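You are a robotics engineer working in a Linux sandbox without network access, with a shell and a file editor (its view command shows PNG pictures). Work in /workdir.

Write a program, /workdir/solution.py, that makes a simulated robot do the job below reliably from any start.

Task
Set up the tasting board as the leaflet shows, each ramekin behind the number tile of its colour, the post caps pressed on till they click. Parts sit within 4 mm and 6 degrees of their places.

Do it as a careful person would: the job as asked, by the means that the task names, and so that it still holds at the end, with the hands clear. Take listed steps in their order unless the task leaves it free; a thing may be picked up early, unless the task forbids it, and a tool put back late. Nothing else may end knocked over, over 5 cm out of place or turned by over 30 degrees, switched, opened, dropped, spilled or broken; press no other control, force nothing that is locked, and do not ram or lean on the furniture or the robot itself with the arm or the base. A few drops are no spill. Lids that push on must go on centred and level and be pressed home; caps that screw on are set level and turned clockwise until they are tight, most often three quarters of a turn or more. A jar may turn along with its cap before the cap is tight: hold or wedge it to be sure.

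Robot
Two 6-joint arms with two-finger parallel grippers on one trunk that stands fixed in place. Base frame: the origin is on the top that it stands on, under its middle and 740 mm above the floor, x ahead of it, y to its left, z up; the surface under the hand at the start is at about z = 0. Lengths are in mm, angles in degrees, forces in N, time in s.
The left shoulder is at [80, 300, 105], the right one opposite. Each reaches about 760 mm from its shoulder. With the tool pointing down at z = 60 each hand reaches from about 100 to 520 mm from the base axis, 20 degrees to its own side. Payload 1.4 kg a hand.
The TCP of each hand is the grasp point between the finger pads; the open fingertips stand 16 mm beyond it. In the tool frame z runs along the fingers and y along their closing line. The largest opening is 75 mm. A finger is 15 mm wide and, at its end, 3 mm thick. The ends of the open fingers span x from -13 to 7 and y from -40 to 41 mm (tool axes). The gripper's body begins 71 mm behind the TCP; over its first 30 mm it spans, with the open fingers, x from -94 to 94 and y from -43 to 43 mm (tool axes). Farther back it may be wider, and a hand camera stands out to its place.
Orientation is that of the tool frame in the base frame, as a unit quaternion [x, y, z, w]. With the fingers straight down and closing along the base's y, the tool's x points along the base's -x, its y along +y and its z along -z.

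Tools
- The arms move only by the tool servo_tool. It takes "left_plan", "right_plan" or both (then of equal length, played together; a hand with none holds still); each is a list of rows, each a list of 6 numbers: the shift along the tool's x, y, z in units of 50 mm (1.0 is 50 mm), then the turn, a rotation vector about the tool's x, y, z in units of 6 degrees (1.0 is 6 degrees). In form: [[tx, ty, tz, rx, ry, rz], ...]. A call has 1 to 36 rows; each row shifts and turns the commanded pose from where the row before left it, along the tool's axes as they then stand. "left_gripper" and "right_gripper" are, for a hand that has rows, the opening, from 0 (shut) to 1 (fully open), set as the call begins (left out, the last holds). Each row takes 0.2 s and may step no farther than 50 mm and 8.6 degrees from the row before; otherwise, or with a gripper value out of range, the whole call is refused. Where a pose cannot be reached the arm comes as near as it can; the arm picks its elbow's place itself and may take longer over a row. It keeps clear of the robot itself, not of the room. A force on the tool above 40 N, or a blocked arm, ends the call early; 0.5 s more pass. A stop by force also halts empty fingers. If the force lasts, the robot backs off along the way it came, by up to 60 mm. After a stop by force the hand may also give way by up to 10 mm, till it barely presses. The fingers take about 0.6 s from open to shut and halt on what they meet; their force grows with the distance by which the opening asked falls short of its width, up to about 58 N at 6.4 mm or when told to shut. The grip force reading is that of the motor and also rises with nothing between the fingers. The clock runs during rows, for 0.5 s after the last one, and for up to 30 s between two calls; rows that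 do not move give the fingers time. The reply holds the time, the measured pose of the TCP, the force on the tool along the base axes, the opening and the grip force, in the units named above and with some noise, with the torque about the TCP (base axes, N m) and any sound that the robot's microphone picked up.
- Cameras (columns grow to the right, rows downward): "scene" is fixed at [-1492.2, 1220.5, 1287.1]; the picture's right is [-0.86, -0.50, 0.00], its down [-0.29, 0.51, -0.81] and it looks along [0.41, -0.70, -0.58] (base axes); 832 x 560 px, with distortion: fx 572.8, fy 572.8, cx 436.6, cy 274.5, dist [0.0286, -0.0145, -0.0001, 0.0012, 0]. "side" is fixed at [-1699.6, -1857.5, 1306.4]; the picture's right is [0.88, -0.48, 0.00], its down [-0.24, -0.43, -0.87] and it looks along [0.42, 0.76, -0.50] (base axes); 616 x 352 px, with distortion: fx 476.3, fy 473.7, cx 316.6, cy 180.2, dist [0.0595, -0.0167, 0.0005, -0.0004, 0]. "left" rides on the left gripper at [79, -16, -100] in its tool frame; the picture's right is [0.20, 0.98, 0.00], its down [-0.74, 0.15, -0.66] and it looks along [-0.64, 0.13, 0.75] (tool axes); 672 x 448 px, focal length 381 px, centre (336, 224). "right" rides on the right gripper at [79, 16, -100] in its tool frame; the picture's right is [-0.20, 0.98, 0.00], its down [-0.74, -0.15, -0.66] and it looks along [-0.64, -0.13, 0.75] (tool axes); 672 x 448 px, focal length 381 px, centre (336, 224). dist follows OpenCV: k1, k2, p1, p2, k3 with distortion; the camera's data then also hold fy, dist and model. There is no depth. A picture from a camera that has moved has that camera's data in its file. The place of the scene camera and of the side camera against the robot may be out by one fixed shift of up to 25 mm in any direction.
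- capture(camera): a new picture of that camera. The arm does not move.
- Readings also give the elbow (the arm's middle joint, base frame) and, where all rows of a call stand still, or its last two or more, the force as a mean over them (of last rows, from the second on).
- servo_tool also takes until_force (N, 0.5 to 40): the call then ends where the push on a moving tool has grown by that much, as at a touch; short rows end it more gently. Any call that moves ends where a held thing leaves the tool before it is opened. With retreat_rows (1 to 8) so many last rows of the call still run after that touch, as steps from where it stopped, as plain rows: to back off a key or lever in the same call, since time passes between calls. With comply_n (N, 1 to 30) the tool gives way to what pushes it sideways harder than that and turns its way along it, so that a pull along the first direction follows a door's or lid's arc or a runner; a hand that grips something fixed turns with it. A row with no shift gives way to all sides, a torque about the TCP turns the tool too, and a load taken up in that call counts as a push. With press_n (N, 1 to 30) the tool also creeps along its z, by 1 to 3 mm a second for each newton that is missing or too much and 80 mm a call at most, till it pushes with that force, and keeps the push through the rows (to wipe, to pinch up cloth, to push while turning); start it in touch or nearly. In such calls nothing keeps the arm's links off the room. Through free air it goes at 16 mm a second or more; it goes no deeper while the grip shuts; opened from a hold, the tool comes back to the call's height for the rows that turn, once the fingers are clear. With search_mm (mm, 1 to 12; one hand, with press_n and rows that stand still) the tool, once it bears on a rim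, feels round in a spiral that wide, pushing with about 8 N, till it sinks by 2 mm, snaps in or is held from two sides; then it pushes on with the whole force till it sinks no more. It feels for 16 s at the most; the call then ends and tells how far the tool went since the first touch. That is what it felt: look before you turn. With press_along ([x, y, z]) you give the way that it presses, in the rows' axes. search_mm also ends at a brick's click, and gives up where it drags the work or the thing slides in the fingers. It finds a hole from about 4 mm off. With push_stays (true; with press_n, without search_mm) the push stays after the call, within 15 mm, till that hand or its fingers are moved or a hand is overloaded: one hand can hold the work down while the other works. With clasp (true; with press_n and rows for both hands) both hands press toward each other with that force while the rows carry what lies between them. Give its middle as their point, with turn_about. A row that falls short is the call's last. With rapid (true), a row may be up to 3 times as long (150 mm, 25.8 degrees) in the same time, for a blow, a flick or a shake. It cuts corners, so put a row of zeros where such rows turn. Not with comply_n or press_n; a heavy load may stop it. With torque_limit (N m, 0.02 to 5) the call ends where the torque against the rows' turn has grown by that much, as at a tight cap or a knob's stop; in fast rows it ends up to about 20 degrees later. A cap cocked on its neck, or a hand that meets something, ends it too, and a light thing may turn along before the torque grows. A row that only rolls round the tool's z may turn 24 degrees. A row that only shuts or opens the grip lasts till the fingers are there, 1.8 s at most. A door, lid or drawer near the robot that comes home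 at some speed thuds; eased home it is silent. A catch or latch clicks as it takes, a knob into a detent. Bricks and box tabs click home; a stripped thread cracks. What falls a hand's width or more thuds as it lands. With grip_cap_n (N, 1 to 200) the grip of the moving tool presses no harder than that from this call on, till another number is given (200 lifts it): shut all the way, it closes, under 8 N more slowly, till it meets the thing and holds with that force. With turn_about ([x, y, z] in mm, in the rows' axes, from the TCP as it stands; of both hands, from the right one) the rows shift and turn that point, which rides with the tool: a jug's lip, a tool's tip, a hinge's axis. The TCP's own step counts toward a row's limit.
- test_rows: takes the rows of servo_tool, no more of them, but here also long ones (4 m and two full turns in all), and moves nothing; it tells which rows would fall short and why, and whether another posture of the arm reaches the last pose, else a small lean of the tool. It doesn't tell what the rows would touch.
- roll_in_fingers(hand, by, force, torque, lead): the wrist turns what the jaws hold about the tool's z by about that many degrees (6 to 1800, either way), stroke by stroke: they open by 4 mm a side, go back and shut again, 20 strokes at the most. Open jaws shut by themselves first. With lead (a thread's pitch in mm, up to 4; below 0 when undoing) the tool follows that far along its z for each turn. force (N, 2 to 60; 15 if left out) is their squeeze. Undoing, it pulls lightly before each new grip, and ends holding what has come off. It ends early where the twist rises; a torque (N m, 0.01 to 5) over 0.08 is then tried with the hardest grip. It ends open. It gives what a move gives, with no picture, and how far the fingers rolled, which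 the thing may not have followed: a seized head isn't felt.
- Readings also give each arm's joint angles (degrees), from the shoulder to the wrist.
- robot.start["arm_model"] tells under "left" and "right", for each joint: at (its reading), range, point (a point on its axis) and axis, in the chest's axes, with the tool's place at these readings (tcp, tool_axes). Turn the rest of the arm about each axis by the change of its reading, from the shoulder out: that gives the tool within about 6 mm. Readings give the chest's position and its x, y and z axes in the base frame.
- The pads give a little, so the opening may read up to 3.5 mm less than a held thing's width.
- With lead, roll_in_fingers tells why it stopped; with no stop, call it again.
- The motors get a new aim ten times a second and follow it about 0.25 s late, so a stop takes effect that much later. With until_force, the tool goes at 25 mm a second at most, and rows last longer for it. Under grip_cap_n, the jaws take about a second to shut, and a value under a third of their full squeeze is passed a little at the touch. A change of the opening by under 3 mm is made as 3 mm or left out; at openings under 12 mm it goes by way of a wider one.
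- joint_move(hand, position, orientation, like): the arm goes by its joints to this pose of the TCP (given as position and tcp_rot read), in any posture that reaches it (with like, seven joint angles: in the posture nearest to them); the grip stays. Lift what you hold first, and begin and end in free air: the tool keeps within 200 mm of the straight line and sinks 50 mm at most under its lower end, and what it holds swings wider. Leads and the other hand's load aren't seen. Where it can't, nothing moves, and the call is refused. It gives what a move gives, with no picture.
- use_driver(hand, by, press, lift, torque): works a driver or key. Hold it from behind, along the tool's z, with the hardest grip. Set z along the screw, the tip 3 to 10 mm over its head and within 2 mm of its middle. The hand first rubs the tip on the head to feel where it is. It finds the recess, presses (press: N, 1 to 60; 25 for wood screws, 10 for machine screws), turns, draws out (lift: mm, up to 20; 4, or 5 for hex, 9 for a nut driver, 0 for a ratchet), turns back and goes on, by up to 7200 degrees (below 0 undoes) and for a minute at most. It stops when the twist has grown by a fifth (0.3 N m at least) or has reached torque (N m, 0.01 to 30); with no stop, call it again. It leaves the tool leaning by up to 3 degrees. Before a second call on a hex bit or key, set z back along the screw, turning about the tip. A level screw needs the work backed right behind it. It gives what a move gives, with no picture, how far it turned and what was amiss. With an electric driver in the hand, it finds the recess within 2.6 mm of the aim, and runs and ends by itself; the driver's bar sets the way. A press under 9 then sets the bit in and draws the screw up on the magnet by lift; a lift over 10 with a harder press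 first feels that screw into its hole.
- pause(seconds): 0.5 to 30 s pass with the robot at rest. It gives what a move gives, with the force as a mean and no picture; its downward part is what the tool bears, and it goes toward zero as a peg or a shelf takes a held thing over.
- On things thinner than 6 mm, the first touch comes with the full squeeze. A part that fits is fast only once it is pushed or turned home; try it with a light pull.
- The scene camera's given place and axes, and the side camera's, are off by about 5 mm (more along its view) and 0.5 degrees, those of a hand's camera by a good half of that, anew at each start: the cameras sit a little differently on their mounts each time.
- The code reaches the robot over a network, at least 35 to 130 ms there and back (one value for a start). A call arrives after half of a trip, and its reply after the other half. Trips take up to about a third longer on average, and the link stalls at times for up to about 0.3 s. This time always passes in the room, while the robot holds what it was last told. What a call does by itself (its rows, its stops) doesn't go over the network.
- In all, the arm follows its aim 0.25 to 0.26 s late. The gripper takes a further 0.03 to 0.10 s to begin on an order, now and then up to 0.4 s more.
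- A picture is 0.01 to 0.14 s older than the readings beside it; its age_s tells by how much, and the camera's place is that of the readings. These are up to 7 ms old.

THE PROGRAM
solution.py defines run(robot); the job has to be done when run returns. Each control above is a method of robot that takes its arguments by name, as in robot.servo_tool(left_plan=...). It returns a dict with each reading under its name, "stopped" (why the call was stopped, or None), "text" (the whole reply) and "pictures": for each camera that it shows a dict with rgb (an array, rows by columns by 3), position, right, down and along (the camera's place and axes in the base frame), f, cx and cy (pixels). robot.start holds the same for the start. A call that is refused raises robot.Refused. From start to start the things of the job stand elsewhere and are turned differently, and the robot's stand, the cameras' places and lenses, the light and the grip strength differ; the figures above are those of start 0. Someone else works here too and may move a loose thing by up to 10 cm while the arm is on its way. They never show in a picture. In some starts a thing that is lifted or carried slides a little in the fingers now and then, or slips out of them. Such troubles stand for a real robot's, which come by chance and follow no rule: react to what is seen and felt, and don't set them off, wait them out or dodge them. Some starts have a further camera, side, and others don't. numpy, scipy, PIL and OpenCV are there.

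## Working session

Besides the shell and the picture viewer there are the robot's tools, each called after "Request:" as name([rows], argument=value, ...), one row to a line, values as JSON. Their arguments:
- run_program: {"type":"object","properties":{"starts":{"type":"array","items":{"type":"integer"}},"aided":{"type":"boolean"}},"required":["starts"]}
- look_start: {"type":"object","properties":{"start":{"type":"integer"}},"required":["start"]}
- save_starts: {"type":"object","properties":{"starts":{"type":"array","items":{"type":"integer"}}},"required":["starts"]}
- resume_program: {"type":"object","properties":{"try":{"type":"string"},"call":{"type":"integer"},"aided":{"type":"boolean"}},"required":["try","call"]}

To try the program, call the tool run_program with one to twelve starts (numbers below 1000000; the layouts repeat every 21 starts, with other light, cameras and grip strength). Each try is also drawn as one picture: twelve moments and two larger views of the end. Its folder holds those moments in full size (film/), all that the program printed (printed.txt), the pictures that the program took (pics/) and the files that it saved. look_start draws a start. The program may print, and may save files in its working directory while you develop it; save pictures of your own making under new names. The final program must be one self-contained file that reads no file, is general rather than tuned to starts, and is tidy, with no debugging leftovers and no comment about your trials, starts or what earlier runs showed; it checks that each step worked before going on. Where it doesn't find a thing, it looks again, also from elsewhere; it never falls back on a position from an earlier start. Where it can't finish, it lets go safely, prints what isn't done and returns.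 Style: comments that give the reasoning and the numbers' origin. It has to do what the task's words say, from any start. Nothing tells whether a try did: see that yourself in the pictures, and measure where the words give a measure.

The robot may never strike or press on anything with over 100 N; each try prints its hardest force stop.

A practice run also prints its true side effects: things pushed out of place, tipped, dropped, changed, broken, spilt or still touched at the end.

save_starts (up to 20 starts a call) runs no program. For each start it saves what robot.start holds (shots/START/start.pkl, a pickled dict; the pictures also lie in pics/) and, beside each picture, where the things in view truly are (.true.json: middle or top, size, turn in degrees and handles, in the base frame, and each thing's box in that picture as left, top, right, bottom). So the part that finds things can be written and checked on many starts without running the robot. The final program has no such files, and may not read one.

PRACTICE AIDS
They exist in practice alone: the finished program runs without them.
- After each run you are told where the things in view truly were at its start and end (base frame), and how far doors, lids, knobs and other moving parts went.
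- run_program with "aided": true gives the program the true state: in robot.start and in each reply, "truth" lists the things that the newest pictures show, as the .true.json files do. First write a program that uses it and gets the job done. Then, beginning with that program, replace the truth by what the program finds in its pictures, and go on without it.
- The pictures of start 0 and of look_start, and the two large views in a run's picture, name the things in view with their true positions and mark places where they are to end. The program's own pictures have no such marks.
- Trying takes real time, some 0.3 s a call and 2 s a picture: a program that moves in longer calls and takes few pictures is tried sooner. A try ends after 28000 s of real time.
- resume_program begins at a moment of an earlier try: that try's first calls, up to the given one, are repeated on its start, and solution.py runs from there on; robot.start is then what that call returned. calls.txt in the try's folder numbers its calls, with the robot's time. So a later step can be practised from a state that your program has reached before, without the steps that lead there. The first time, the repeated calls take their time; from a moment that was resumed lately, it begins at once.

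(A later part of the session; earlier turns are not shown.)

```bash
cd /workdir && cat src/h_job.py
```

```text
from g_scout import *
from collections import Counter
from heapq import heappop, heappush


# ---------------------------------------------------------------- the job

class Place:
    """Where a part can stand: at the pose T on a parent. On its way down it has to enter a hole,
    or go onto a peg, at each of the heights in gates."""

    def __init__(self, kind, parent, T, gates=(), colour=None):
        self.kind, self.parent, self.T, self.gates, self.colour = kind, parent, T, gates, colour
        self.rise = max(gates, default=0) + 12


# The points of each part that have to hit their mark, by how many mm they may miss it, and by how
# many degrees the part may lean.
AIMS = {"ramekin": ([[0, 0, 0]], 0.6, 1.5), "post": ([[-7, -7, 0], [7, 7, 0]], 0.3, 1.5),
        "rail": ([[-POST_X, 0, 0], [POST_X, 0, 0]], 0.55, 0.5), "cap": ([[0, 0, 0]], 0.45, 1.5),
        "spoon": ([[0, 0, 0]], 0.4, 0.7), "tile": ([[-20, 0, 0], [20, 0, 0]], 0.35, 1.5)}
# How deep the parts sit in their stands.
SUNK = {"post": 14, "spoon": 27, "tile": 9}
# The ways in which a fallen part may come to rest: tipped by so many degrees, its axis that high.
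RESTS = {kind: [pose([0, 0, z], turn(0, a * DEG)) @ pose([0, 0, -SHAPES[kind].centre[2] * (a != 0)]) for a, z in ways]
         for kind, ways in dict(ramekin=[(0, 0), (90, 26.7)], post=[(0, 0), (90, 10)], rail=[(0, 0)],
                                cap=[(0, 0), (90, 10.3)], spoon=[(90, 4)], tile=[(0, 0), (90, 3)]).items()}


class Job(Scout):
    def __init__(self, robot):
        super().__init__(robot)
        self.steps, self.tried, self.trouble = {}, Counter(), None
        # Of the carry that is under way: where from, where to, and the place that the part is in.
        self.origin = self.target = self.inside = None

    def places(self):
        """The leaflet's steps, in its order."""
        board = self.board
        return {"ramekin": [Place("ramekin", board, flat(x, RECESS_Y, 16), (8,), k) for k, x in enumerate(COLUMNS)],
                "post": [Place("post", board, flat(x, RAIL_Y, 10), (14,)) for x in (-POST_X, POST_X)],
                "rail": [Place("rail", board, flat(0, RAIL_Y, 74), (22,))],
                "cap": [Place("cap", board, flat(x, RAIL_Y, 86), (10,)) for x in (-POST_X, POST_X)],
                "spoon": [Place("spoon", board, flat(x, RAIL_Y, 16), (70, 8)) for x in COLUMNS],
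                "tile": [Place("tile", board, flat(x, SLOT_Y, 14), (10,), k) for k, x in enumerate(COLUMNS)]}

    def goal(self, part, place, like=None):
        """The place's pose, turned as far as the part's symmetry allows towards the pose like."""
        T, turns = self.pose(place), TURNS[part.kind]
        R = T[:3, :3].T @ (self.world.where(part) if like is None else like)[:3, :3]
        spin = np.arctan2(R[1, 0] - R[0, 1], R[0, 0] + R[1, 1])
        return T @ flat(0, 0, 0, np.round(spin * turns / (2 * np.pi)) * 2 * np.pi / turns if turns else spin)

    def error(self, part, place):
        """The part's shift and turn from its place, in the place's axes."""
        return offset(self.goal(part, place), self.world.where(part))

    def sits(self, part, place):
        error = self.error(part, place)
        return not part.lost and np.linalg.norm(error[:3]) < 3.5 and np.linalg.norm(error[3:]) < 6 * DEG

    def height(self, part, place):
        """How far the part still stands above its place, at its higher end."""
        keys = AIMS[part.kind][0]
        return (apply(self.world.where(part), keys) - apply(self.goal(part, place), keys))[:, 2].max()

    def pose(self, place):
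        return self.world.where(place.parent) @ place.T

    def home(self, part):
        """The place that a part is in now."""
        if part.seat:
            return part.seat
        if part.parent and part.parent.kind.endswith("stand"):
            return Place(part.kind, part.parent, part.T, (SUNK[part.kind],))
        over = [p for p in self.steps[part.kind] if np.linalg.norm(self.error(part, p) * [1, 1, 0, 20, 20, 0]) < 10]
        return Place(part.kind, part.parent, part.T, over[0].gates if over else ())

    def vacant(self, place):
        return all(t.lost or isinstance(t.parent, Hand) or np.linalg.norm((self.world.where(t) - self.pose(place))[:2, 3]) > 20
                   for t in self.world.all(place.kind))

    def berths(self, part, spins=(0,)):
        """The places in the stand that such parts come in."""
        return [Place(part.kind, stand, seat @ flat(0, 0, 0, a * DEG), (SUNK[part.kind],))
                for stand in self.world.all(part.kind + " stand") for seat in SEATS[part.kind] for a in spins]

    def stops(self, part):
        """Places to put a part down on its way, to take it anew with another grip or hand."""
        world = self.world
        if part.kind == "spoon":  # it can't stand by itself, but it can be turned in its stand
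            return self.berths(part, (0, 45, 90, 135))
        space = Space(world, self.hands[0], [part], other=False)
        T = np.array([flat(x, y, 0, heading(self.board.T)) for x in range(170, 480, 30) for y in range(-270, 280, 30)])
        gap = space.solids.gaps(part.shape, raised(T, 30), 40), Solids(world.placed([part])).gaps(part.shape, T, 40)
        T = T[(gap[0] > 5) & (gap[1] > 18)]
        return [Place(part.kind, None, U) for U in T[world.rng.permutation(len(T))[:30]]]

    def plan(self, kind):
        """Searches (A*) for the easiest series of carries that gets all parts of a kind to their
        places. Returns the first: hand, part, grip and where to; or None if they are all there."""
        world, parts, goals = self.world, self.world.all(kind), self.steps[kind]
        known, stops, start = {}, [], tuple(self.home(part) for part in parts)
        # A grip that has been tried on a part before counts against itself, and a little against its hand.
        worn = np.array([[[self.tried[part, hand, grip.name] for grip in GRIPS[kind]] for hand in self.hands] for part in parts])
        worn = 0.5 * worn + 0.3 * worn.sum(2, keepdims=True) ** 2

        def ways(place, others):
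            T = self.pose(place)
            near = frozenset(p for p in others if np.linalg.norm((self.pose(p) - T)[:3, 3]) < 170)
            if (place, near) not in known:
                extra = [(None, SHAPES[kind], self.pose(p)) for p in near]
                spaces = [Space(world, hand, parts, other=False, fence=False, extra=extra) for hand in self.hands]
                costs, tools = zip(*[stances(space, parts[0], T, place.rise, GRIPS[kind]) for space in spaces])
                known[place, near] = np.array(costs), np.array(tools)
            return known[place, near]

        def carries(i, state, places):
            others = state[:i] + state[i + 1:]
            take, tools = ways(state[i], others)
            for place in places if np.isfinite(take.min()) else ():
                if place is not state[i] and all(np.linalg.norm((self.pose(p) - self.pose(place))[:3, 3]) > 40 for p in others):
                    cost = take + ways(place, others)[0] + worn[i]
                    h, k = np.unravel_index(cost.argmin(), cost.shape)
                    grip = copy(GRIPS[kind][k])
                    grip.tool = inv(self.goal(parts[i], state[i])) @ tools[h, k]
                    if np.isfinite(cost[h, k]):  # any carry has its risk, and every gate adds to it
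                        yield cost[h, k] + 2.5 + len(place.gates), (self.hands[h], parts[i], grip, place)

        for greed in (7, 20):  # the cost expected for each part that is left; the second finds long series sooner
            heap, count, done = [(0, 0, 0, start, None)], 0, set()
            while heap and len(done) < 200:
                _, _, spent, state, first = heappop(heap)
                wrong = [place not in goals or place.colour != part.colour for part, place in zip(parts, state)]
                key = frozenset(zip((part.colour for part in parts), state))
                if not any(wrong):
                    return first
                if key in done:
                    continue
                done.add(key)
                for i, part in enumerate(parts):
                    if wrong[i] or kind == "spoon":  # a spoon may have to move on to a hole farther off
                        options = list(carries(i, state, [p for p in goals if p.colour == part.colour]))
                        if wrong[i] and all(cost > 9 for cost, _ in options):
                            stops = stops or self.stops(part)
                            options += carries(i, state, stops)
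                        for cost, carry in options:
                            left, count = sum(wrong) - wrong[i] + (carry[3] not in goals), count + 1
                            heappush(heap, (spent + cost + greed * left, count, spent + cost,
                                            state[:i] + (carry[3],) + state[i + 1:], first or carry))
        raise Trouble(f"no way is found to get every {kind} to its place")

    def steer(self, hand, wanted, mm, deg, tries=3):
        """Corrects the tool's pose until it is that near to wanted()."""
        for _ in range(tries):
            error = offset(wanted(), self.world.where(hand))
            if np.linalg.norm(error[:3]) < mm and np.linalg.norm(error[3:]) < deg * DEG:
                return
            self.slide(hand, wanted(), mm=12)

    def regain(self, thing):
        """Finds a thing again that isn't seen where it should be: first the stand or board that
        holds it, within a hand's width and a bit, and then the thing itself."""
        root = thing.line()[-1]
        if root.kind not in RESTS:
            if self.inspect(root) < 0.6:
                region = root.T[:2, 3] + [[-130, -130], [130, 130]]
                try:
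                    self.find(root, self.views[-2:], region, heading(root.T) + np.radians([-60, 60]))
                finally:
                    root.lost, root.misses = False, 0
            if root is thing or self.inspect(thing) > 0.45:
                thing.misses = 0
                return
        self.seek(thing, self.views[-1:])

    def seek(self, part, views):
        """Finds a part that has fallen or been moved: in a hole near by, or lying or standing on
        the table or on the board. Each search that fails makes the next one wider."""
        world = self.world
        world.attach(part, None)
        part.lost, part.seat, part.misses = True, None, 0
        middle, reach = apply(part.T, part.shape.centre)[:2], 130 + 110 * self.tried[part]
        self.tried[part] += 1
        for place in self.steps[part.kind] + self.berths(part):
            if np.linalg.norm(self.error(part, place)[:2]) < 15 and self.vacant(place):
                before = world.save()
                part.T, part.parent, part.lost = inv(world.where(place.parent)) @ self.goal(part, place), place.parent, False
                world.reset(part, doubt(1.5, 3, 3, 2))
                self.inspect(part)
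                heights = [0, place.gates[-1] / 2, place.gates[-1]]
                found, sought = world.choose(part, [raised(inv(place.parent.T) @ self.goal(part, place), z) for z in heights],
                                             doubt(2, 4, 10, 1.5), self.views[-1:])
                if found > max(20, 0.68 * sought):
                    break
                world.restore(before)
                part.parent, part.lost = None, True
        else:
            rests = [raised(rest, z) for rest in RESTS[part.kind] for z in (0, BOARD_TOP)]
            self.find(part, views, middle + [[-reach, -reach], [reach, reach]], [-np.pi, np.pi], rests)
        self.tried[part] = 0

    def take(self, hand, part, grip):
        world = self.world
        tool = lambda: world.where(part) @ grip.tool
        away = lambda: backed(tool(), apply(world.where(part), part.shape.corners)[:, 2].max())
        self.tried[part, hand, grip.name] += 1
        self.origin = self.home(part)
        self.travel(hand, hand.ik(away()), 150, [hand.ik(tool())], grip.opening)
        part.misses = 0
        self.look(hand)
        if not part.misses:
            self.steer(hand, away, 4, 2)
            self.slide(hand, raised(tool(), 5), mm=16)
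            self.look(hand)
        if part.misses:
            part.misses = 2
            self.slide(hand, away(), mm=16)
            raise Trouble(f"the {part.kind} isn't where it was")
        self.steer(hand, tool, 1.2, 1.2)
        self.play(hand, "grip", 0, 60)
        if not -5 < hand.width - grip.width < 3:
            part.misses = 2
            self.let_go(hand, part, grip.opening)
            raise Trouble(f"the fingers missed the {part.kind}")
        # The pads draw the part to their middle and square it up; a spoon's bowl may stay askew.
        world.attach(part, hand)
        askew = (5 if part.kind == "spoon" else 0.5) * DEG
        world.loosen(part, carried(np.diag(np.square([0.3, 2, 0.3, 0.04, 0.01, 0.04])), part.T))
        to_tool = adjoint(inv(grip.tool))
        world.measure(hand, part, inv(grip.tool), to_tool.T @ np.diag([0, 0.3 ** -2, 0, askew ** -2, 0, askew ** -2]) @ to_tool)
        part.seat, part.grip, self.inside = None, grip, self.origin
        self.draw_out(hand, part)

    def draw_out(self, hand, part):
        """Lifts the held part straight out of the place that it is in."""
        place, self.inside = self.inside, None
        self.slide(hand, raised(self.world.where(hand), max(3, place.rise - self.height(part, place))), mm=8, free=False)
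        self.play(hand, "ease")
        if place.parent:
            self.world.loosen(place.parent, 0.1 * self.slack(place.parent))

    def let_go(self, hand, part, opening):
        """Opens the fingers without a push left in the arm, and backs them off the part."""
        self.play(hand, "ease")
        self.play(hand, "grip", opening)
        top = apply(self.world.where(part), part.shape.corners)[:, 2].max()
        self.slide(hand, backed(self.world.where(hand), top), mm=16)

    def blur(self, part, place):
        """The covariance, in the base's axes, of the least sure of the points that are to hit
        their mark, and that point in the part's frame."""
        H, R = self.world.between(place.parent, part)[1], self.world.where(part)[:3, :3]
        moves = [(R @ adjoint(pose(np.negative(key)))[:3] @ H, key) for key in AIMS[part.kind][0]]
        return max(((M @ self.world.P @ M.T, key) for M, key in moves), key=lambda item: item[0].trace())

    def watch(self, hand, part, place, gate):
        """Has the other hand look at the part's foot and its mark from where that tells most."""
        spread, key = self.blur(part, place)
        foot = part.shape.surface[part.shape.surface[:, 2] > 1]
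        foot = foot[np.argsort(np.linalg.norm(foot - key, axis=1))[:24]]
        goal = self.goal(part, place)
        mark = apply(raised(goal, gate), key)
        points = np.vstack([apply(self.world.where(part), foot), apply(raised(goal, gate + 0.5), foot[::2] * [1, 1, 0])])

        def worth(camera, visible):
            ray = mark - camera[:3, 3]
            across = (np.eye(3) - np.outer(unit(ray), unit(ray))) / (0.0007 ** 2 * ray @ ray)  # a quarter pixel
            left = np.linalg.inv(np.linalg.inv(spread + 0.04 * np.eye(3)) + across)
            return visible(points).mean() ** 2 / np.sqrt(left.diagonal() @ [1, 1, 0.3])

        return self.peer(mark, worth, 150, 330, [self.world.other(hand)], postures=self.last_postures(hand, part, goal))

    @staticmethod
    def last_postures(hand, part, goal):
        """The arm's postures with the part at that goal, and after backing off it."""
        tool = goal @ inv(part.T)
        return hand.ik(np.array([tool, backed(tool, apply(goal, part.shape.corners)[:, 2].max())]))

    def sway(self, part, place, gate):
        """How far the pegs or the rail's hole that make a gate stand off their nominal place, for
        each of the part's key points: the posts lean a little in their sockets."""
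        world, goal, out = self.world, self.goal(part, place), []
        guides = [t for t in world.all("rail" if part.kind == "spoon" else "post") if t.seat and place.T[2, 3] + gate > 80]
        for mark in apply(raised(goal, gate), AIMS[part.kind][0]):
            guide = min(guides, key=lambda t: np.linalg.norm(world.where(t)[:3, 3] - mark), default=None)
            out.append(apply(world.where(guide) @ inv(self.goal(guide, guide.seat)), mark) - mark if guide else 0 * mark)
        return (np.array(out) @ goal[:3, :3]).clip(-2.5, 2.5) * [1, 1, 0]

    def landing(self, hand, part, place, height, joints, bias=0):
        """The posture, changed in those joints alone, that puts the part at that height over its
        place; by how much its key points then miss their marks, and how many degrees it is askew."""
        q, keys = hand.true(), np.array(AIMS[part.kind][0], float)
        goal = raised(self.goal(part, place), height)
        marks = apply(goal, keys + bias)
        for _ in range(4):
            T = hand.fk(q) @ part.T
            points, askew = apply(T, keys), rotvec(goal[:3, :3] @ T[:3, :3].T) * [1, 1, 0.3]
            J = np.array([hand.chain.jacobian(q, p) for p in points])
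            A, b = [J[:, 2].mean(0)], [(marks - points)[:, 2].mean()]
            if len(joints) > 1:  # a degree of tilt counts as much as a tenth of a millimetre
                A += [*J[:, :2].reshape(-1, 6), *(hand.chain.screws(q)[3:] * [[6], [6], [1.8]])]
                b += [*(marks - points)[:, :2].ravel(), *(6 * askew)]
            q[joints] += np.linalg.lstsq(np.array(A)[:, joints], b, rcond=None)[0]
        return q, np.abs(marks - points)[:, :2].max(), np.linalg.norm(askew) / DEG

    def hover(self, hand, part, place, gate):
        """Raises the shoulder till the part is clear of the gate. It moves in jerks of up to a degree."""
        for _ in range(3):
            if self.height(part, place) < gate + 2.5 + (part.kind == "rail"):
                self.move(hand, [self.landing(hand, part, place, gate + 1, [1])[0] - [0, 0.8 * DEG, 0, 0, 0, 0]], mm=5)

    def aim(self, hand, part, place, gate, bias, fine):
        """Aims the hovering part with the wrist, whose joints move most smoothly, and with the whole
        arm only if it would end askew. Every move lands about 0.7 mm off by chance, so it is
        repeated till the readings show a lucky one."""
        lean = AIMS[part.kind][2]
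        for ease in np.linspace(1, 2, 9):
            self.hover(hand, part, place, gate)
            _, miss, askew = self.landing(hand, part, place, gate, [1], bias)
            if miss < fine * ease and askew < (lean + 0.2) * ease:
                return
            q, _, askew = self.landing(hand, part, place, gate, [1, 3, 4, 5], bias)
            q[1] = hand.true()[1]
            if askew > lean * ease or self.height(part, place) > gate + 16:
                q = self.landing(hand, part, place, gate + 1, list(range(6)), bias)[0] - [0, 0.8 * DEG, 0, 0, 0, 0]
                self.slide(hand, hand.fk(q), mm=12)
            else:
                self.move(hand, [q])

    def peck(self, hand, part, place, gate):
        """Lowers the part through a gate with the shoulder alone, as each further joint would add
        its own jerk. The arm is so soft that a miss only rests the part on the rim, with about
        4 N. Tells if it went in."""
        depth = 12 if part.kind == "rail" else 8
        self.move(hand, [self.landing(hand, part, place, gate - depth, [1])[0]], mm=2.5, free=False)
        return self.height(part, place) < gate - 3.5

    def thread(self, hand, part, place, gate):
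        """Gets the held part through a gate. After misses the aim is scattered, as widely as the
        pictures leave open and in a widening spiral, and every few tries it is taken anew."""
        world, (keys, fine, _) = self.world, AIMS[part.kind]
        for attempt in range(18):
            if attempt % 3 == 0:
                self.aim(hand, part, place, gate, 0, 2)
                self.jolted(hand, part, place)
                self.look(hand)
                if part.kind != "ramekin" or attempt:
                    self.watch(hand, part, place, gate)
                if place.parent.misses > 1:
                    raise Trouble(f"the {place.parent.kind} isn't where it was")
            H = world.between(place.parent, part)[1]
            x = world.rng.multivariate_normal(np.zeros(6), H @ world.P @ H.T, check_valid="ignore") * (attempt > 1)
            bias = turn(2, 2.4 * attempt)[0] * 0.09 * attempt + (x[:3] + np.cross(x[3:], keys)) * [1, 1, 0]
            self.aim(hand, part, place, gate, self.sway(part, place, gate) + bias, fine)
            if self.peck(hand, part, place, gate):
                return
        raise Trouble(f"the {part.kind} doesn't go in")

    def jolted(self, hand, part, place):
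        """After a touch, the arm may have bent unseen, and the part and its place may have shifted."""
        self.world.P[hand.slots[18:], hand.slots[18:]] += (0.1 * DEG) ** 2
        self.world.loosen(part, 0.03 * self.slack(part))
        if place.parent:
            self.world.loosen(place.parent, 0.003 * self.slack(place.parent))

    def stance(self, hand, part, place):
        """How awkward it is to put the part there as it is held, and its pose there."""
        part.grip.tool = inv(part.T)
        costs, tools = stances(Space(self.world, hand, other=False, fence=False), part, self.pose(place), place.rise, [part.grip])
        return costs[0], tools[0] @ part.T

    def put(self, hand, part, place):
        world = self.world
        self.tried[part, place] += 1
        cost, like = self.stance(hand, part, place)
        if np.isinf(cost):
            raise Trouble(f"the {part.kind} can't be put there as it is held")
        over = lambda height: raised(self.goal(part, place, like), height) @ inv(part.T)
        self.travel(hand, hand.ik(over(place.rise)), 0, self.last_postures(hand, part, like))
        world.loosen(part, 0.1 * self.slack(part))
        self.look(hand)
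        if place.parent and place.parent.misses:
            place.parent.misses = 2
            raise Trouble(f"the {place.parent.kind} isn't where it was")
        self.inside, hand.arm.clicked = place, False
        for gate in place.gates:
            self.thread(hand, part, place, gate)
        self.slide(hand, over(-1), mm=4, free=False)
        self.play(hand, "push", apply(world.where(part), part.shape.centre), 4)
        final = place in self.steps[part.kind]
        if part.kind == "cap" and final:
            self.press(hand, part, place)
        elif self.height(part, place) > 1.5:
            self.play(hand, "push", apply(world.where(part), part.shape.centre), 9)
        self.play(hand, "ease")
        self.jolted(hand, part, place)
        self.look(hand)
        if place.gates and self.height(part, place) > 3:
            raise Trouble(f"the {part.kind} doesn't go all the way down")
        world.attach(part, place.parent)
        self.inside = None
        if final:
            part.T, part.seat = inv(self.board.T) @ self.goal(part, place), place
        else:
            world.loosen(part, self.slack(part))
        self.let_go(hand, part, part.grip.opening)
        self.look(hand)

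    def press(self, hand, part, place):
        """Leans ever harder on a cap till it clicks. If it doesn't, the fingertips may have come
        down on the rail, so they take it anew higher up."""
        if self.height(part, place) > 5:
            raise Trouble("the cap isn't on its peg")
        for attempt in range(2):
            if attempt and not hand.arm.clicked:
                self.world.attach(part, self.board)
                self.play(hand, "grip", part.grip.opening)
                self.slide(hand, raised(self.world.where(hand), 4))
                self.play(hand, "grip", 0, 60)
                self.world.attach(part, hand)
            for newtons in (9, 14, 19, 24, 28, 32):
                if not hand.arm.clicked:
                    self.play(hand, "push", self.world.where(part)[:3, 3], newtons)
            self.play(hand, "ease")

    def unload(self, hand, part):
        """Gets a part out of the hand after a mishap: to where it was going if that is worth
        another try, else back to where it came from, else to any safe place."""
        if self.inside:
            self.draw_out(hand, part)
        self.refresh()
        for place in [self.target, self.origin] + self.stops(part):
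            if self.tried[part, place] < 3 and self.vacant(place) and np.isfinite(self.stance(hand, part, place)[0]):
                return self.put(hand, part, place)
        self.set_down(hand, part)

    def set_down(self, hand, part):
        """The last resort: lowers a part onto a free spot of the table however it is held."""
        world, space = self.world, Space(self.world, hand, other=False)
        tool = raised(world.where(hand), 25 - apply(world.where(part), part.shape.corners)[:, 2].min())
        spots = world.rng.uniform([180, -330, 0], [420, 330, 0], (300, 3)) - hand.chain.base
        swing = np.arctan2(spots[:, 1], spots[:, 0]) - hand.true()[0]
        Q = hand.ik(pose(hand.chain.base + spots + [0, 0, tool[2, 3]], turn(2, swing) @ tool[:3, :3]))
        Q = Q[hand.room(Q) > 8]
        self.travel(hand, Q[space.clearance(Q, reach=40).argmax()])
        self.slide(hand, raised(world.where(hand), -26), mm=4, free=False)
        world.attach(part, None)
        part.lost = True
        self.let_go(hand, part, part.grip.opening)

    def refresh(self):
        """Finds whatever has fallen, or has been missed in two looks running."""
        for thing in self.world.things:
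            if thing.lost:
                self.seek(thing, [])
            elif thing.misses > 1 and not thing.seat and not thing.line()[-1].parent:
                self.regain(thing)

    def recover(self):
        """Brings the job back to where the hands are empty and all things are accounted for."""
        for hand in self.hands:
            part = self.world.load(hand)
            if part:  # a stop halts the fingers, so only shutting them anew tells if they still hold it
                self.play(hand, "grip", 0, 60)
            if part and hand.width < 2:
                self.world.attach(part, None)
                part.lost, self.inside = True, None
                self.slide(hand, raised(self.world.where(hand), 15))
            elif part:
                self.unload(hand, part)
        self.refresh()

    def step(self, kind):
        """Carries parts till all of the kind are in place, and tells if they are."""
        mishaps = 0
        for _ in range(40):
            try:
                self.recover()
                carry = self.plan(kind)
                if carry is None:
                    return True
                hand, part, grip, self.target = carry
                self.tried[part, self.target] = 0
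                self.take(hand, part, grip)
                self.put(hand, part, self.target)
            except (Trouble, ValueError) as trouble:  # a pose beyond the arm's length gives a ValueError
                self.trouble, mishaps = trouble, mishaps + 1
                if mishaps > 10:
                    break
        return False

    def review(self):
        """Looks once more at every part on the board, and tells if all are as they should be."""
        parts = [thing for thing in self.world.things if thing.seat]
        for part in parts:
            part.misses = 1
        for part in parts:
            if part.misses and self.inspect(part, 3) < 0.35:
                self.seek(part, self.views[-3:])
            if part.seat and not self.sits(part, part.seat):
                self.inspect(part)
                part.seat = part.seat if self.sits(part, part.seat) else None
        return all(part.seat for part in parts)

    def work(self):
        self.survey()
        self.steps = self.places()
        for _ in range(3):
            if not all(self.step(kind) for kind in self.steps) or self.review():
                break

    def finish(self):
        """Leaves the hands empty and clear of everything, and tells what isn't done."""
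        for hand in sorted(self.hands, key=lambda hand: not self.world.load(hand)):
            for _ in range(3):
                try:
                    if self.world.load(hand):
                        if self.inside:
                            self.draw_out(hand, self.world.load(hand))
                        self.set_down(hand, self.world.load(hand))
                    self.make_room(hand)
                    break
                except (Trouble, ValueError) as trouble:
                    self.trouble = trouble
        left = {kind: len(places) - sum(bool(t.seat) for t in self.world.all(kind)) for kind, places in self.steps.items()}
        if left and not any(left.values()):
            print("The tasting board is set up.")
        else:
            print("Not in place:", ", ".join(f"{kind} x {n}" for kind, n in left.items() if n) or "any part", f"({self.trouble}).")


def run(robot):
    job = Job(robot)
    try:
        job.work()
    except (Trouble, ValueError) as trouble:
        job.trouble = trouble
    job.finish()
```

```bash
cd /workdir && cat dev/harness.py dev/stub.py dev/smoke.py dev/build.py dev/fake.py dev/t26.py dev/t37.py dev/t42.py dev/ed.py dev/par.sh
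```

```text
import sys,os,time,pickle,json,traceback
sys.path[:0]=['/workdir/dev','/workdir/src']
import h_job
from h_job import *
np.set_printoptions(precision=2,suppress=True,linewidth=200)
F=None;DEPTH=[0];R=None
def log(*a):
    F.write('%3d %s'%(R.n,'  '*DEPTH[0])+' '.join(str(x) for x in a)+'\n');F.flush()
class Proxy:
    def __init__(s,robot): s.r=robot;s.start=robot.start;s.Refused=robot.Refused;s.n=0;s.last=robot.start;s.wait=0;s.pics=0
    def __getattr__(s,n):
        def call(**k):
            t=time.time();r=getattr(s.r,n)(**k);s.wait+=time.time()-t;s.n+=1;s.last={**s.last,**r};s.pics+=n=='capture'
            if s.last['t']>CFG.get('tmax',2600): raise RuntimeError('dev cutoff')
            if n!='capture':
                ex=[l for l in r['text'].split('\n') if l and not (l.startswith(('t:','left_','right_','chest','stops so far')) or 'joints allow' in l)]
                if ex or r['stopped']: log('TEXT',r['stopped'],ex)
            return r
        return call
def name(a):
    if isinstance(a,Hand): return a.name
    if isinstance(a,Thing): return a.kind+('' if a.colour is None else str(a.colour))
    if isinstance(a,Place): return 'at%s'%a.T[:3,3].round()
    if isinstance(a,Grip): return 'grip(w%d p%d)'%(a.width,np.arccos(min(1,-a.tool[2,2]))/DEG)
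    if isinstance(a,(int,float,str)): return str(round(a,2) if isinstance(a,float) else a)
    return ''
def e6(e): return '[%.2f %.2f %.2f | %.2f %.2f %.2f]'%(*e[:3],*(e[3:]/DEG))
def overlay(J,view,res,path):
    k=2;im=cv2.resize((np.clip(view.rgb/255.,0,1)**.75*255).astype(np.uint8)[:,:,::-1],None,fx=k,fy=k,interpolation=cv2.INTER_CUBIC)
    for t,m in res.items():
        if hasattr(m,'marks'):
            for u,h in zip((m.marks[0]+.5)*k-.5,m.marks[1]):
                cv2.circle(im,tuple(int(a) for a in np.round(u*8)),8,((0,255,0) if m.good else (255,255,0)) if h else (0,0,255),-1,cv2.LINE_AA,3)
    cv2.imwrite(path,im[::-1,::-1],[cv2.IMWRITE_JPEG_QUALITY,85])
TN={'board':'tasting board','rail':'spoon rail','ramekin':'tasting ramekin','cap':'post cap','tile':'number tile','post':'rail post','spoon':'tasting spoon'}
def truths():
    t=R.last.get('truth') or []
    return t.get('things',[]) if isinstance(t,dict) else t
class Dev(Job):
    focus=None
    def play(s,hand,action,*a,**k):
        q0=hand.arm.q.copy();aim0=hand.arm.aim.copy();l0=hand.arm.learnt.copy();sent=[];send=hand.arm.send
        def spy(aims,**m): sent.append(np.array(aims));return send(aims,**m)
        hand.arm.send=spy
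        try: super().play(hand,action,*a,**k)
        finally:
            A=hand.arm;x='';del A.send
            with open('moves.pkl','ab') as f: pickle.dump(dict(n=R.n,hand=hand.name,action=action,a=a,k=k,q0=q0,aim0=aim0,learnt=l0,sent=sent,q=A.q,stopped=A.stopped,load=getattr(s.world.load(hand),'kind',None),reply={u:v for u,v in R.last.items() if u.startswith(hand.name) or u=='t'}),f)
            if action=='follow': x='n%d dq%s err%s'%(len(a[0]),(a[0][-1]-q0)/DEG,(A.q-a[0][-1])/DEG)
            if action=='grip': x='%s -> %.1f'%(a,A.width)
            if action=='push': x='%s dq%s'%(a[1],(A.q-q0)/DEG)
            if CFG.get('moves',1): log(hand.name[0],action,x,'F',np.round(R.last.get(hand.name+'_ft_force',[0])).astype(int),s.state())
    def state(s):
        if not s.focus: return ''
        part,place=s.focus
        return 'E'+e6(s.error(part,place))
    def look(s,hand):
        res=super().look(hand);view=s.views[-1]
        sg=''
        if s.focus: sg='sig%s'%np.sqrt(s.blur(*s.focus)[0].diagonal())
        log('LOOK',hand.name[0],' '.join('%s:%d/%d%s%s'%(name(t).replace(' stand','S'),m.found,m.sought,'' if m.good else '!','~'*m.strayed+('(s%d)'%m.surprise if m.surprise>15 else '')) for t,m in res.items() if m.sought>8),s.state(),sg)
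        if CFG.get('ov',1): overlay(s,view,res,'ov/%03d.jpg'%R.n)
        T=truths()
        if T and s.focus:
            part=s.focus[0];B=[t for t in T if t['name']==TN['board']];c=apply(s.world.where(part),part.shape.centre)
            P=sorted([t for t in T if t['name']==TN[part.kind]],key=lambda t:np.linalg.norm(t['centre']-c))
            if B: s.B=B[0]
            if P and hasattr(s,'B'):
                TB=flat(*s.B['centre'][:2],0,s.B['yaw']*DEG)
                log('  truth in board',apply(inv(TB),P[0]['centre']),'yaw',P[0]['yaw']-s.B['yaw'],'est',apply(inv(s.board.T),c))
        return res
    def __setattr__(s,k,v):
        if k=='trouble' and v is not None:
            log('MISHAP',v)
            if not isinstance(v,Trouble): log(''.join(traceback.format_exception(v)))
            v=str(v)
        object.__setattr__(s,k,v)
    def put(s,hand,part,place):
        s.focus=(part,place)
        try: return super().put(hand,part,place)
        finally: s.focus=None
    def plan(s,kind):
        if not any(s.world.load(h) for h in s.hands) and CFG.get('ck',1):
            for v in s.views: v.cache.clear()
            s.robot=None
            for h in s.hands: h.arm.robot=None
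            pickle.dump(s,open('ck/%03d.pkl'%R.n,'wb'));s.link()
        log('==== PLAN',kind,'t=%.0f real=%.0f wait=%.0f pics=%d'%(R.last['t'],time.time()-T0,R.wait,R.pics))
        return super().plan(kind)
    def link(s):
        s.robot=R
        for h in s.hands: h.arm.robot=R
def wrap(n):
    f=getattr(Dev,n)
    def g(s,*a,**k):
        log(n,*[x for x in map(name,a) if x]);DEPTH[0]+=1
        try: r=f(s,*a,**k)
        except Trouble as e:
            if not hasattr(e,'told'): e.told=1;log('TROUBLE',e)
            raise
        finally: DEPTH[0]-=1
        if n in('peck','locate','inspect','review'): log(n,'->',r if n!='locate' else (round(r[1],2),r[0][:2,3]))
        return r
    setattr(Dev,n,g)
for n in('take','put','peck','watch','let_go','travel','make_room','regain','find','locate','press','seek','unload','set_down','inspect','review','finish'):
    if hasattr(Dev,n): wrap(n)
def main(robot,**cfg):
    global F,R,CFG,T0
    CFG=cfg;T0=time.time();R=Proxy(robot);F=open('log.txt','w')
    for d in('ov','ck'): os.makedirs(d,exist_ok=True)
    try:
        if cfg.get('resume'):
            J=pickle.load(open(cfg['resume'],'rb'));J.link();R.n=int(os.path.basename(cfg['resume'])[:-4])
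            for t in J.world.things: t.shape=SHAPES.get(t.kind)
        else: J=Dev(R)
        if cfg.get('script'): cfg['script'](J)
        else:
            try: J.work()
            except (Trouble,ValueError) as e: J.trouble=e
            J.finish()
            for t in J.world.things:
                if t.seat: log('FINAL',name(t),e6(J.error(t,t.seat)))
    except Exception: log(traceback.format_exc());print(traceback.format_exc()[-100:])
    log('END t=%.0f real=%.0f wait=%.0f pics=%d'%(R.last['t'],time.time()-T0,R.wait,R.pics))
import sys; sys.path[:0]=['/workdir/dev','/workdir/src']
import harness
def run(robot): harness.main(robot)
import sys; sys.path[:0]=['/workdir/dev','/workdir/src']
import harness
def run(robot): harness.main(robot,tmax=170)
"""concatenates src into one self-contained file"""
import glob,re,sys
HEAD=open('/workdir/src/head.txt').read()
body=[]
for f in sorted(glob.glob('/workdir/src/?_*.py')):
    s=''.join(l for l in open(f) if not re.match(r'(import|from) \S+',l))
    body.append(s.strip('\n'))
open(sys.argv[1] if sys.argv[1:] else '/workdir/solution.py','w').write(HEAD+'\n'+'\n\n\n'.join(body)+'\n')
"""kinematic dry run of the whole job: no pictures, perfect arm"""
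from t26 import *
import harness
from harness import name
class M: good=True;share=1;sought=100;found=100
class Fake(Job):
    def play(s,hand,action,*a,**k):
        s.calls+=1
        if action=='follow':
            hand.arm.q=np.array(a[0][-1]);s.world.moved(hand,hand.arm.q)
        if action=='grip': hand.width=a[0] if a[0] else s.w
        hand.arm.clicked=True
    def look(s,hand): s.looks+=1;return {t:M for t in s.world.things if t.shape}
    def take(s,hand,part,grip):
        s.w=grip.width;s.out+=' %s%s%d'%(hand.name[0].upper(),part.kind[:2],np.arccos(min(1,-grip.tool[2,2]))/DEG);return super().take(hand,part,grip)
    def watch(s,*a):
        s.val=0;r=super().watch(*a);s.out+='(%s)'%('--' if r is None else '%.1f'%s.val);return r
    def peer(s,target,worth,*a,**k):
        def w(c,v):
            x=worth(c,v);s.val=max(getattr(s,'val',0),x);return x
        return super().peer(target,w,*a,**k)
    def __setattr__(s,k,v):
        if k=='trouble' and v: s.out+=' !!'+str(v)
        object.__setattr__(s,k,v)
if __name__=='__main__':
  for n in map(int,sys.argv[1:]):
    t0=time.time();J=loadjob(n);J.__class__=Fake;J.out=str(n);J.calls=J.looks=0
    try:
        for kind in J.steps:
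            if not J.step(kind): J.out+=' FAILED'
        J.out+=' rev%s'%J.review();J.finish()
    except Exception as e: J.out+=' EXC '+repr(e);import traceback;traceback.print_exc() if not isinstance(e,RuntimeError) else 0
    print(J.out,'calls',J.calls,J.looks,'%.0fs'%(time.time()-t0),flush=True)
from off import *
from h_job import *
def loadjob(s):
    J=Job.__new__(Job);J.world,J.views,J.board=pickle.load(open(f'/workdir/data/w{s}.pkl','rb'));J.hands=list(J.world.hands.values());J.steps=J.places()
    J.tried=Counter();J.trouble=J.origin=J.target=J.inside=None
    for t in J.world.things: t.seat=None;t.misses=0;t.shape=SHAPES.get(t.kind)
    J.world.turf=[apply(T,s.corners) for t,s,T in J.world.placed() if not t.parent]
    for kind in('ramekin','tile'): J.tell_colours(J.world.all(kind),J.views)
    return J
if __name__=='__main__':
  for s in map(int,sys.argv[1:]):
    t0=time.time();J=loadjob(s);W=J.world;out=str(s)
    for kind in J.steps:
        out+=' |'+kind[:3]
        for _ in range(10):
            try: c=J.plan(kind)
            except Trouble as e: out+=' FAIL';break
            if not c: break
            hand,part,grip,place=c
            out+=' %s%d%s'%(hand.name[0],round(np.sign(-grip.tool[2,0])*np.arccos(min(1,-grip.tool[2,2]))/DEG),'*'*(place not in J.steps[kind]))
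            if kind=='spoon' and place in J.steps[kind]: out+='%s>%d'%('f' if grip.width<10 else '',J.steps[kind].index(place))
            if kind=='rail': out+='x%d'%grip.tool[0,3]
            part.parent,part.T=place.parent,place.T
    print(out,'%.0fs'%(time.time()-t0),flush=True)
import sys,pickle
sys.path[:0]=['/workdir/dev','/workdir/src']
import harness
from harness import *
def loadck(p):
    J=pickle.load(open('/workdir/runs/'+p,'rb'));J.__class__=Job
    for t in J.world.things: t.shape=SHAPES.get(t.kind)
    return J
if __name__=='__main__':
    J=loadck(sys.argv[1]);W=J.world;kind=sys.argv[2]
    parts=W.all(kind)
    print('board',J.board.T[:3,3],heading(J.board.T)/DEG)
    for p in [J.home(t) for t in parts]+J.places()[kind]:
        T=J.pose(p);print(T[:3,3],heading(T)/DEG)
        for h in J.hands:
            c=stances(Space(W,h,parts,other=False,fence=False),parts[0],T,p.rise,GRIPS[kind])[0]
            print('  ',h.name[0],' '.join('%4.1f'%x if np.isfinite(x) else '   -' for x in c))
    for h in J.hands: print(h.error(h.now)/DEG)
from fake import *
from t37 import loadck
J=loadck(sys.argv[1]);J.__class__=Fake;J.out='';J.calls=J.looks=0
tr=Fake.travel
def travel(s,hand,goal,*a,**k):
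    try: return tr(s,hand,goal,*a,**k)
    except Trouble:
        W=s.world;ends=np.array([hand.true(),goal]);print(ends/DEG,hand.fk(ends)[:,:3,3],hand.width,hand.room(ends))
        for kw in({},dict(other=False),dict(fence=False)): print(kw,Space(W,hand,**kw).clearance(ends), Space(W,hand,**kw).route(goal) is not None)
        sp=Space(W,hand)
        print([sp.solids.gaps(sh,T,30).round() for _,sh,T in W.body(hand,ends)])
        for t in W.things:
            if t.shape: print(t.kind,W.where(t)[:3,3],round(heading(W.where(t))/DEG))
        raise RuntimeError
Fake.travel=travel
np.set_printoptions(precision=1,suppress=True,linewidth=200)
try: J.step('ramekin');print(J.out)
except RuntimeError: pass
def sub(f,a,b):
    f='/workdir/'+f;s=open(f).read(); assert s.count(a)==1,(f,s.count(a),a); open(f,'w').write(s.replace(a,b))
def between(f,a,b,new):
    """replace from the start of a up to (not including) b"""
    f='/workdir/'+f;s=open(f).read(); assert s.count(a)==1,(f,s.count(a),a); i=s.index(a); j=s.index(b,i+1) if b else len(s); open(f,'w').write(s[:i]+new+s[j:])
#!/bin/bash
export OMP_NUM_THREADS=1
(python3 $1 0 2 4 6 8 10 12 14 16 18 20 > /tmp/a.txt 2>&1 & python3 $1 1 3 5 7 9 11 13 15 17 19 > /tmp/b.txt 2>&1; wait); cat /tmp/a.txt /tmp/b.txt
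```

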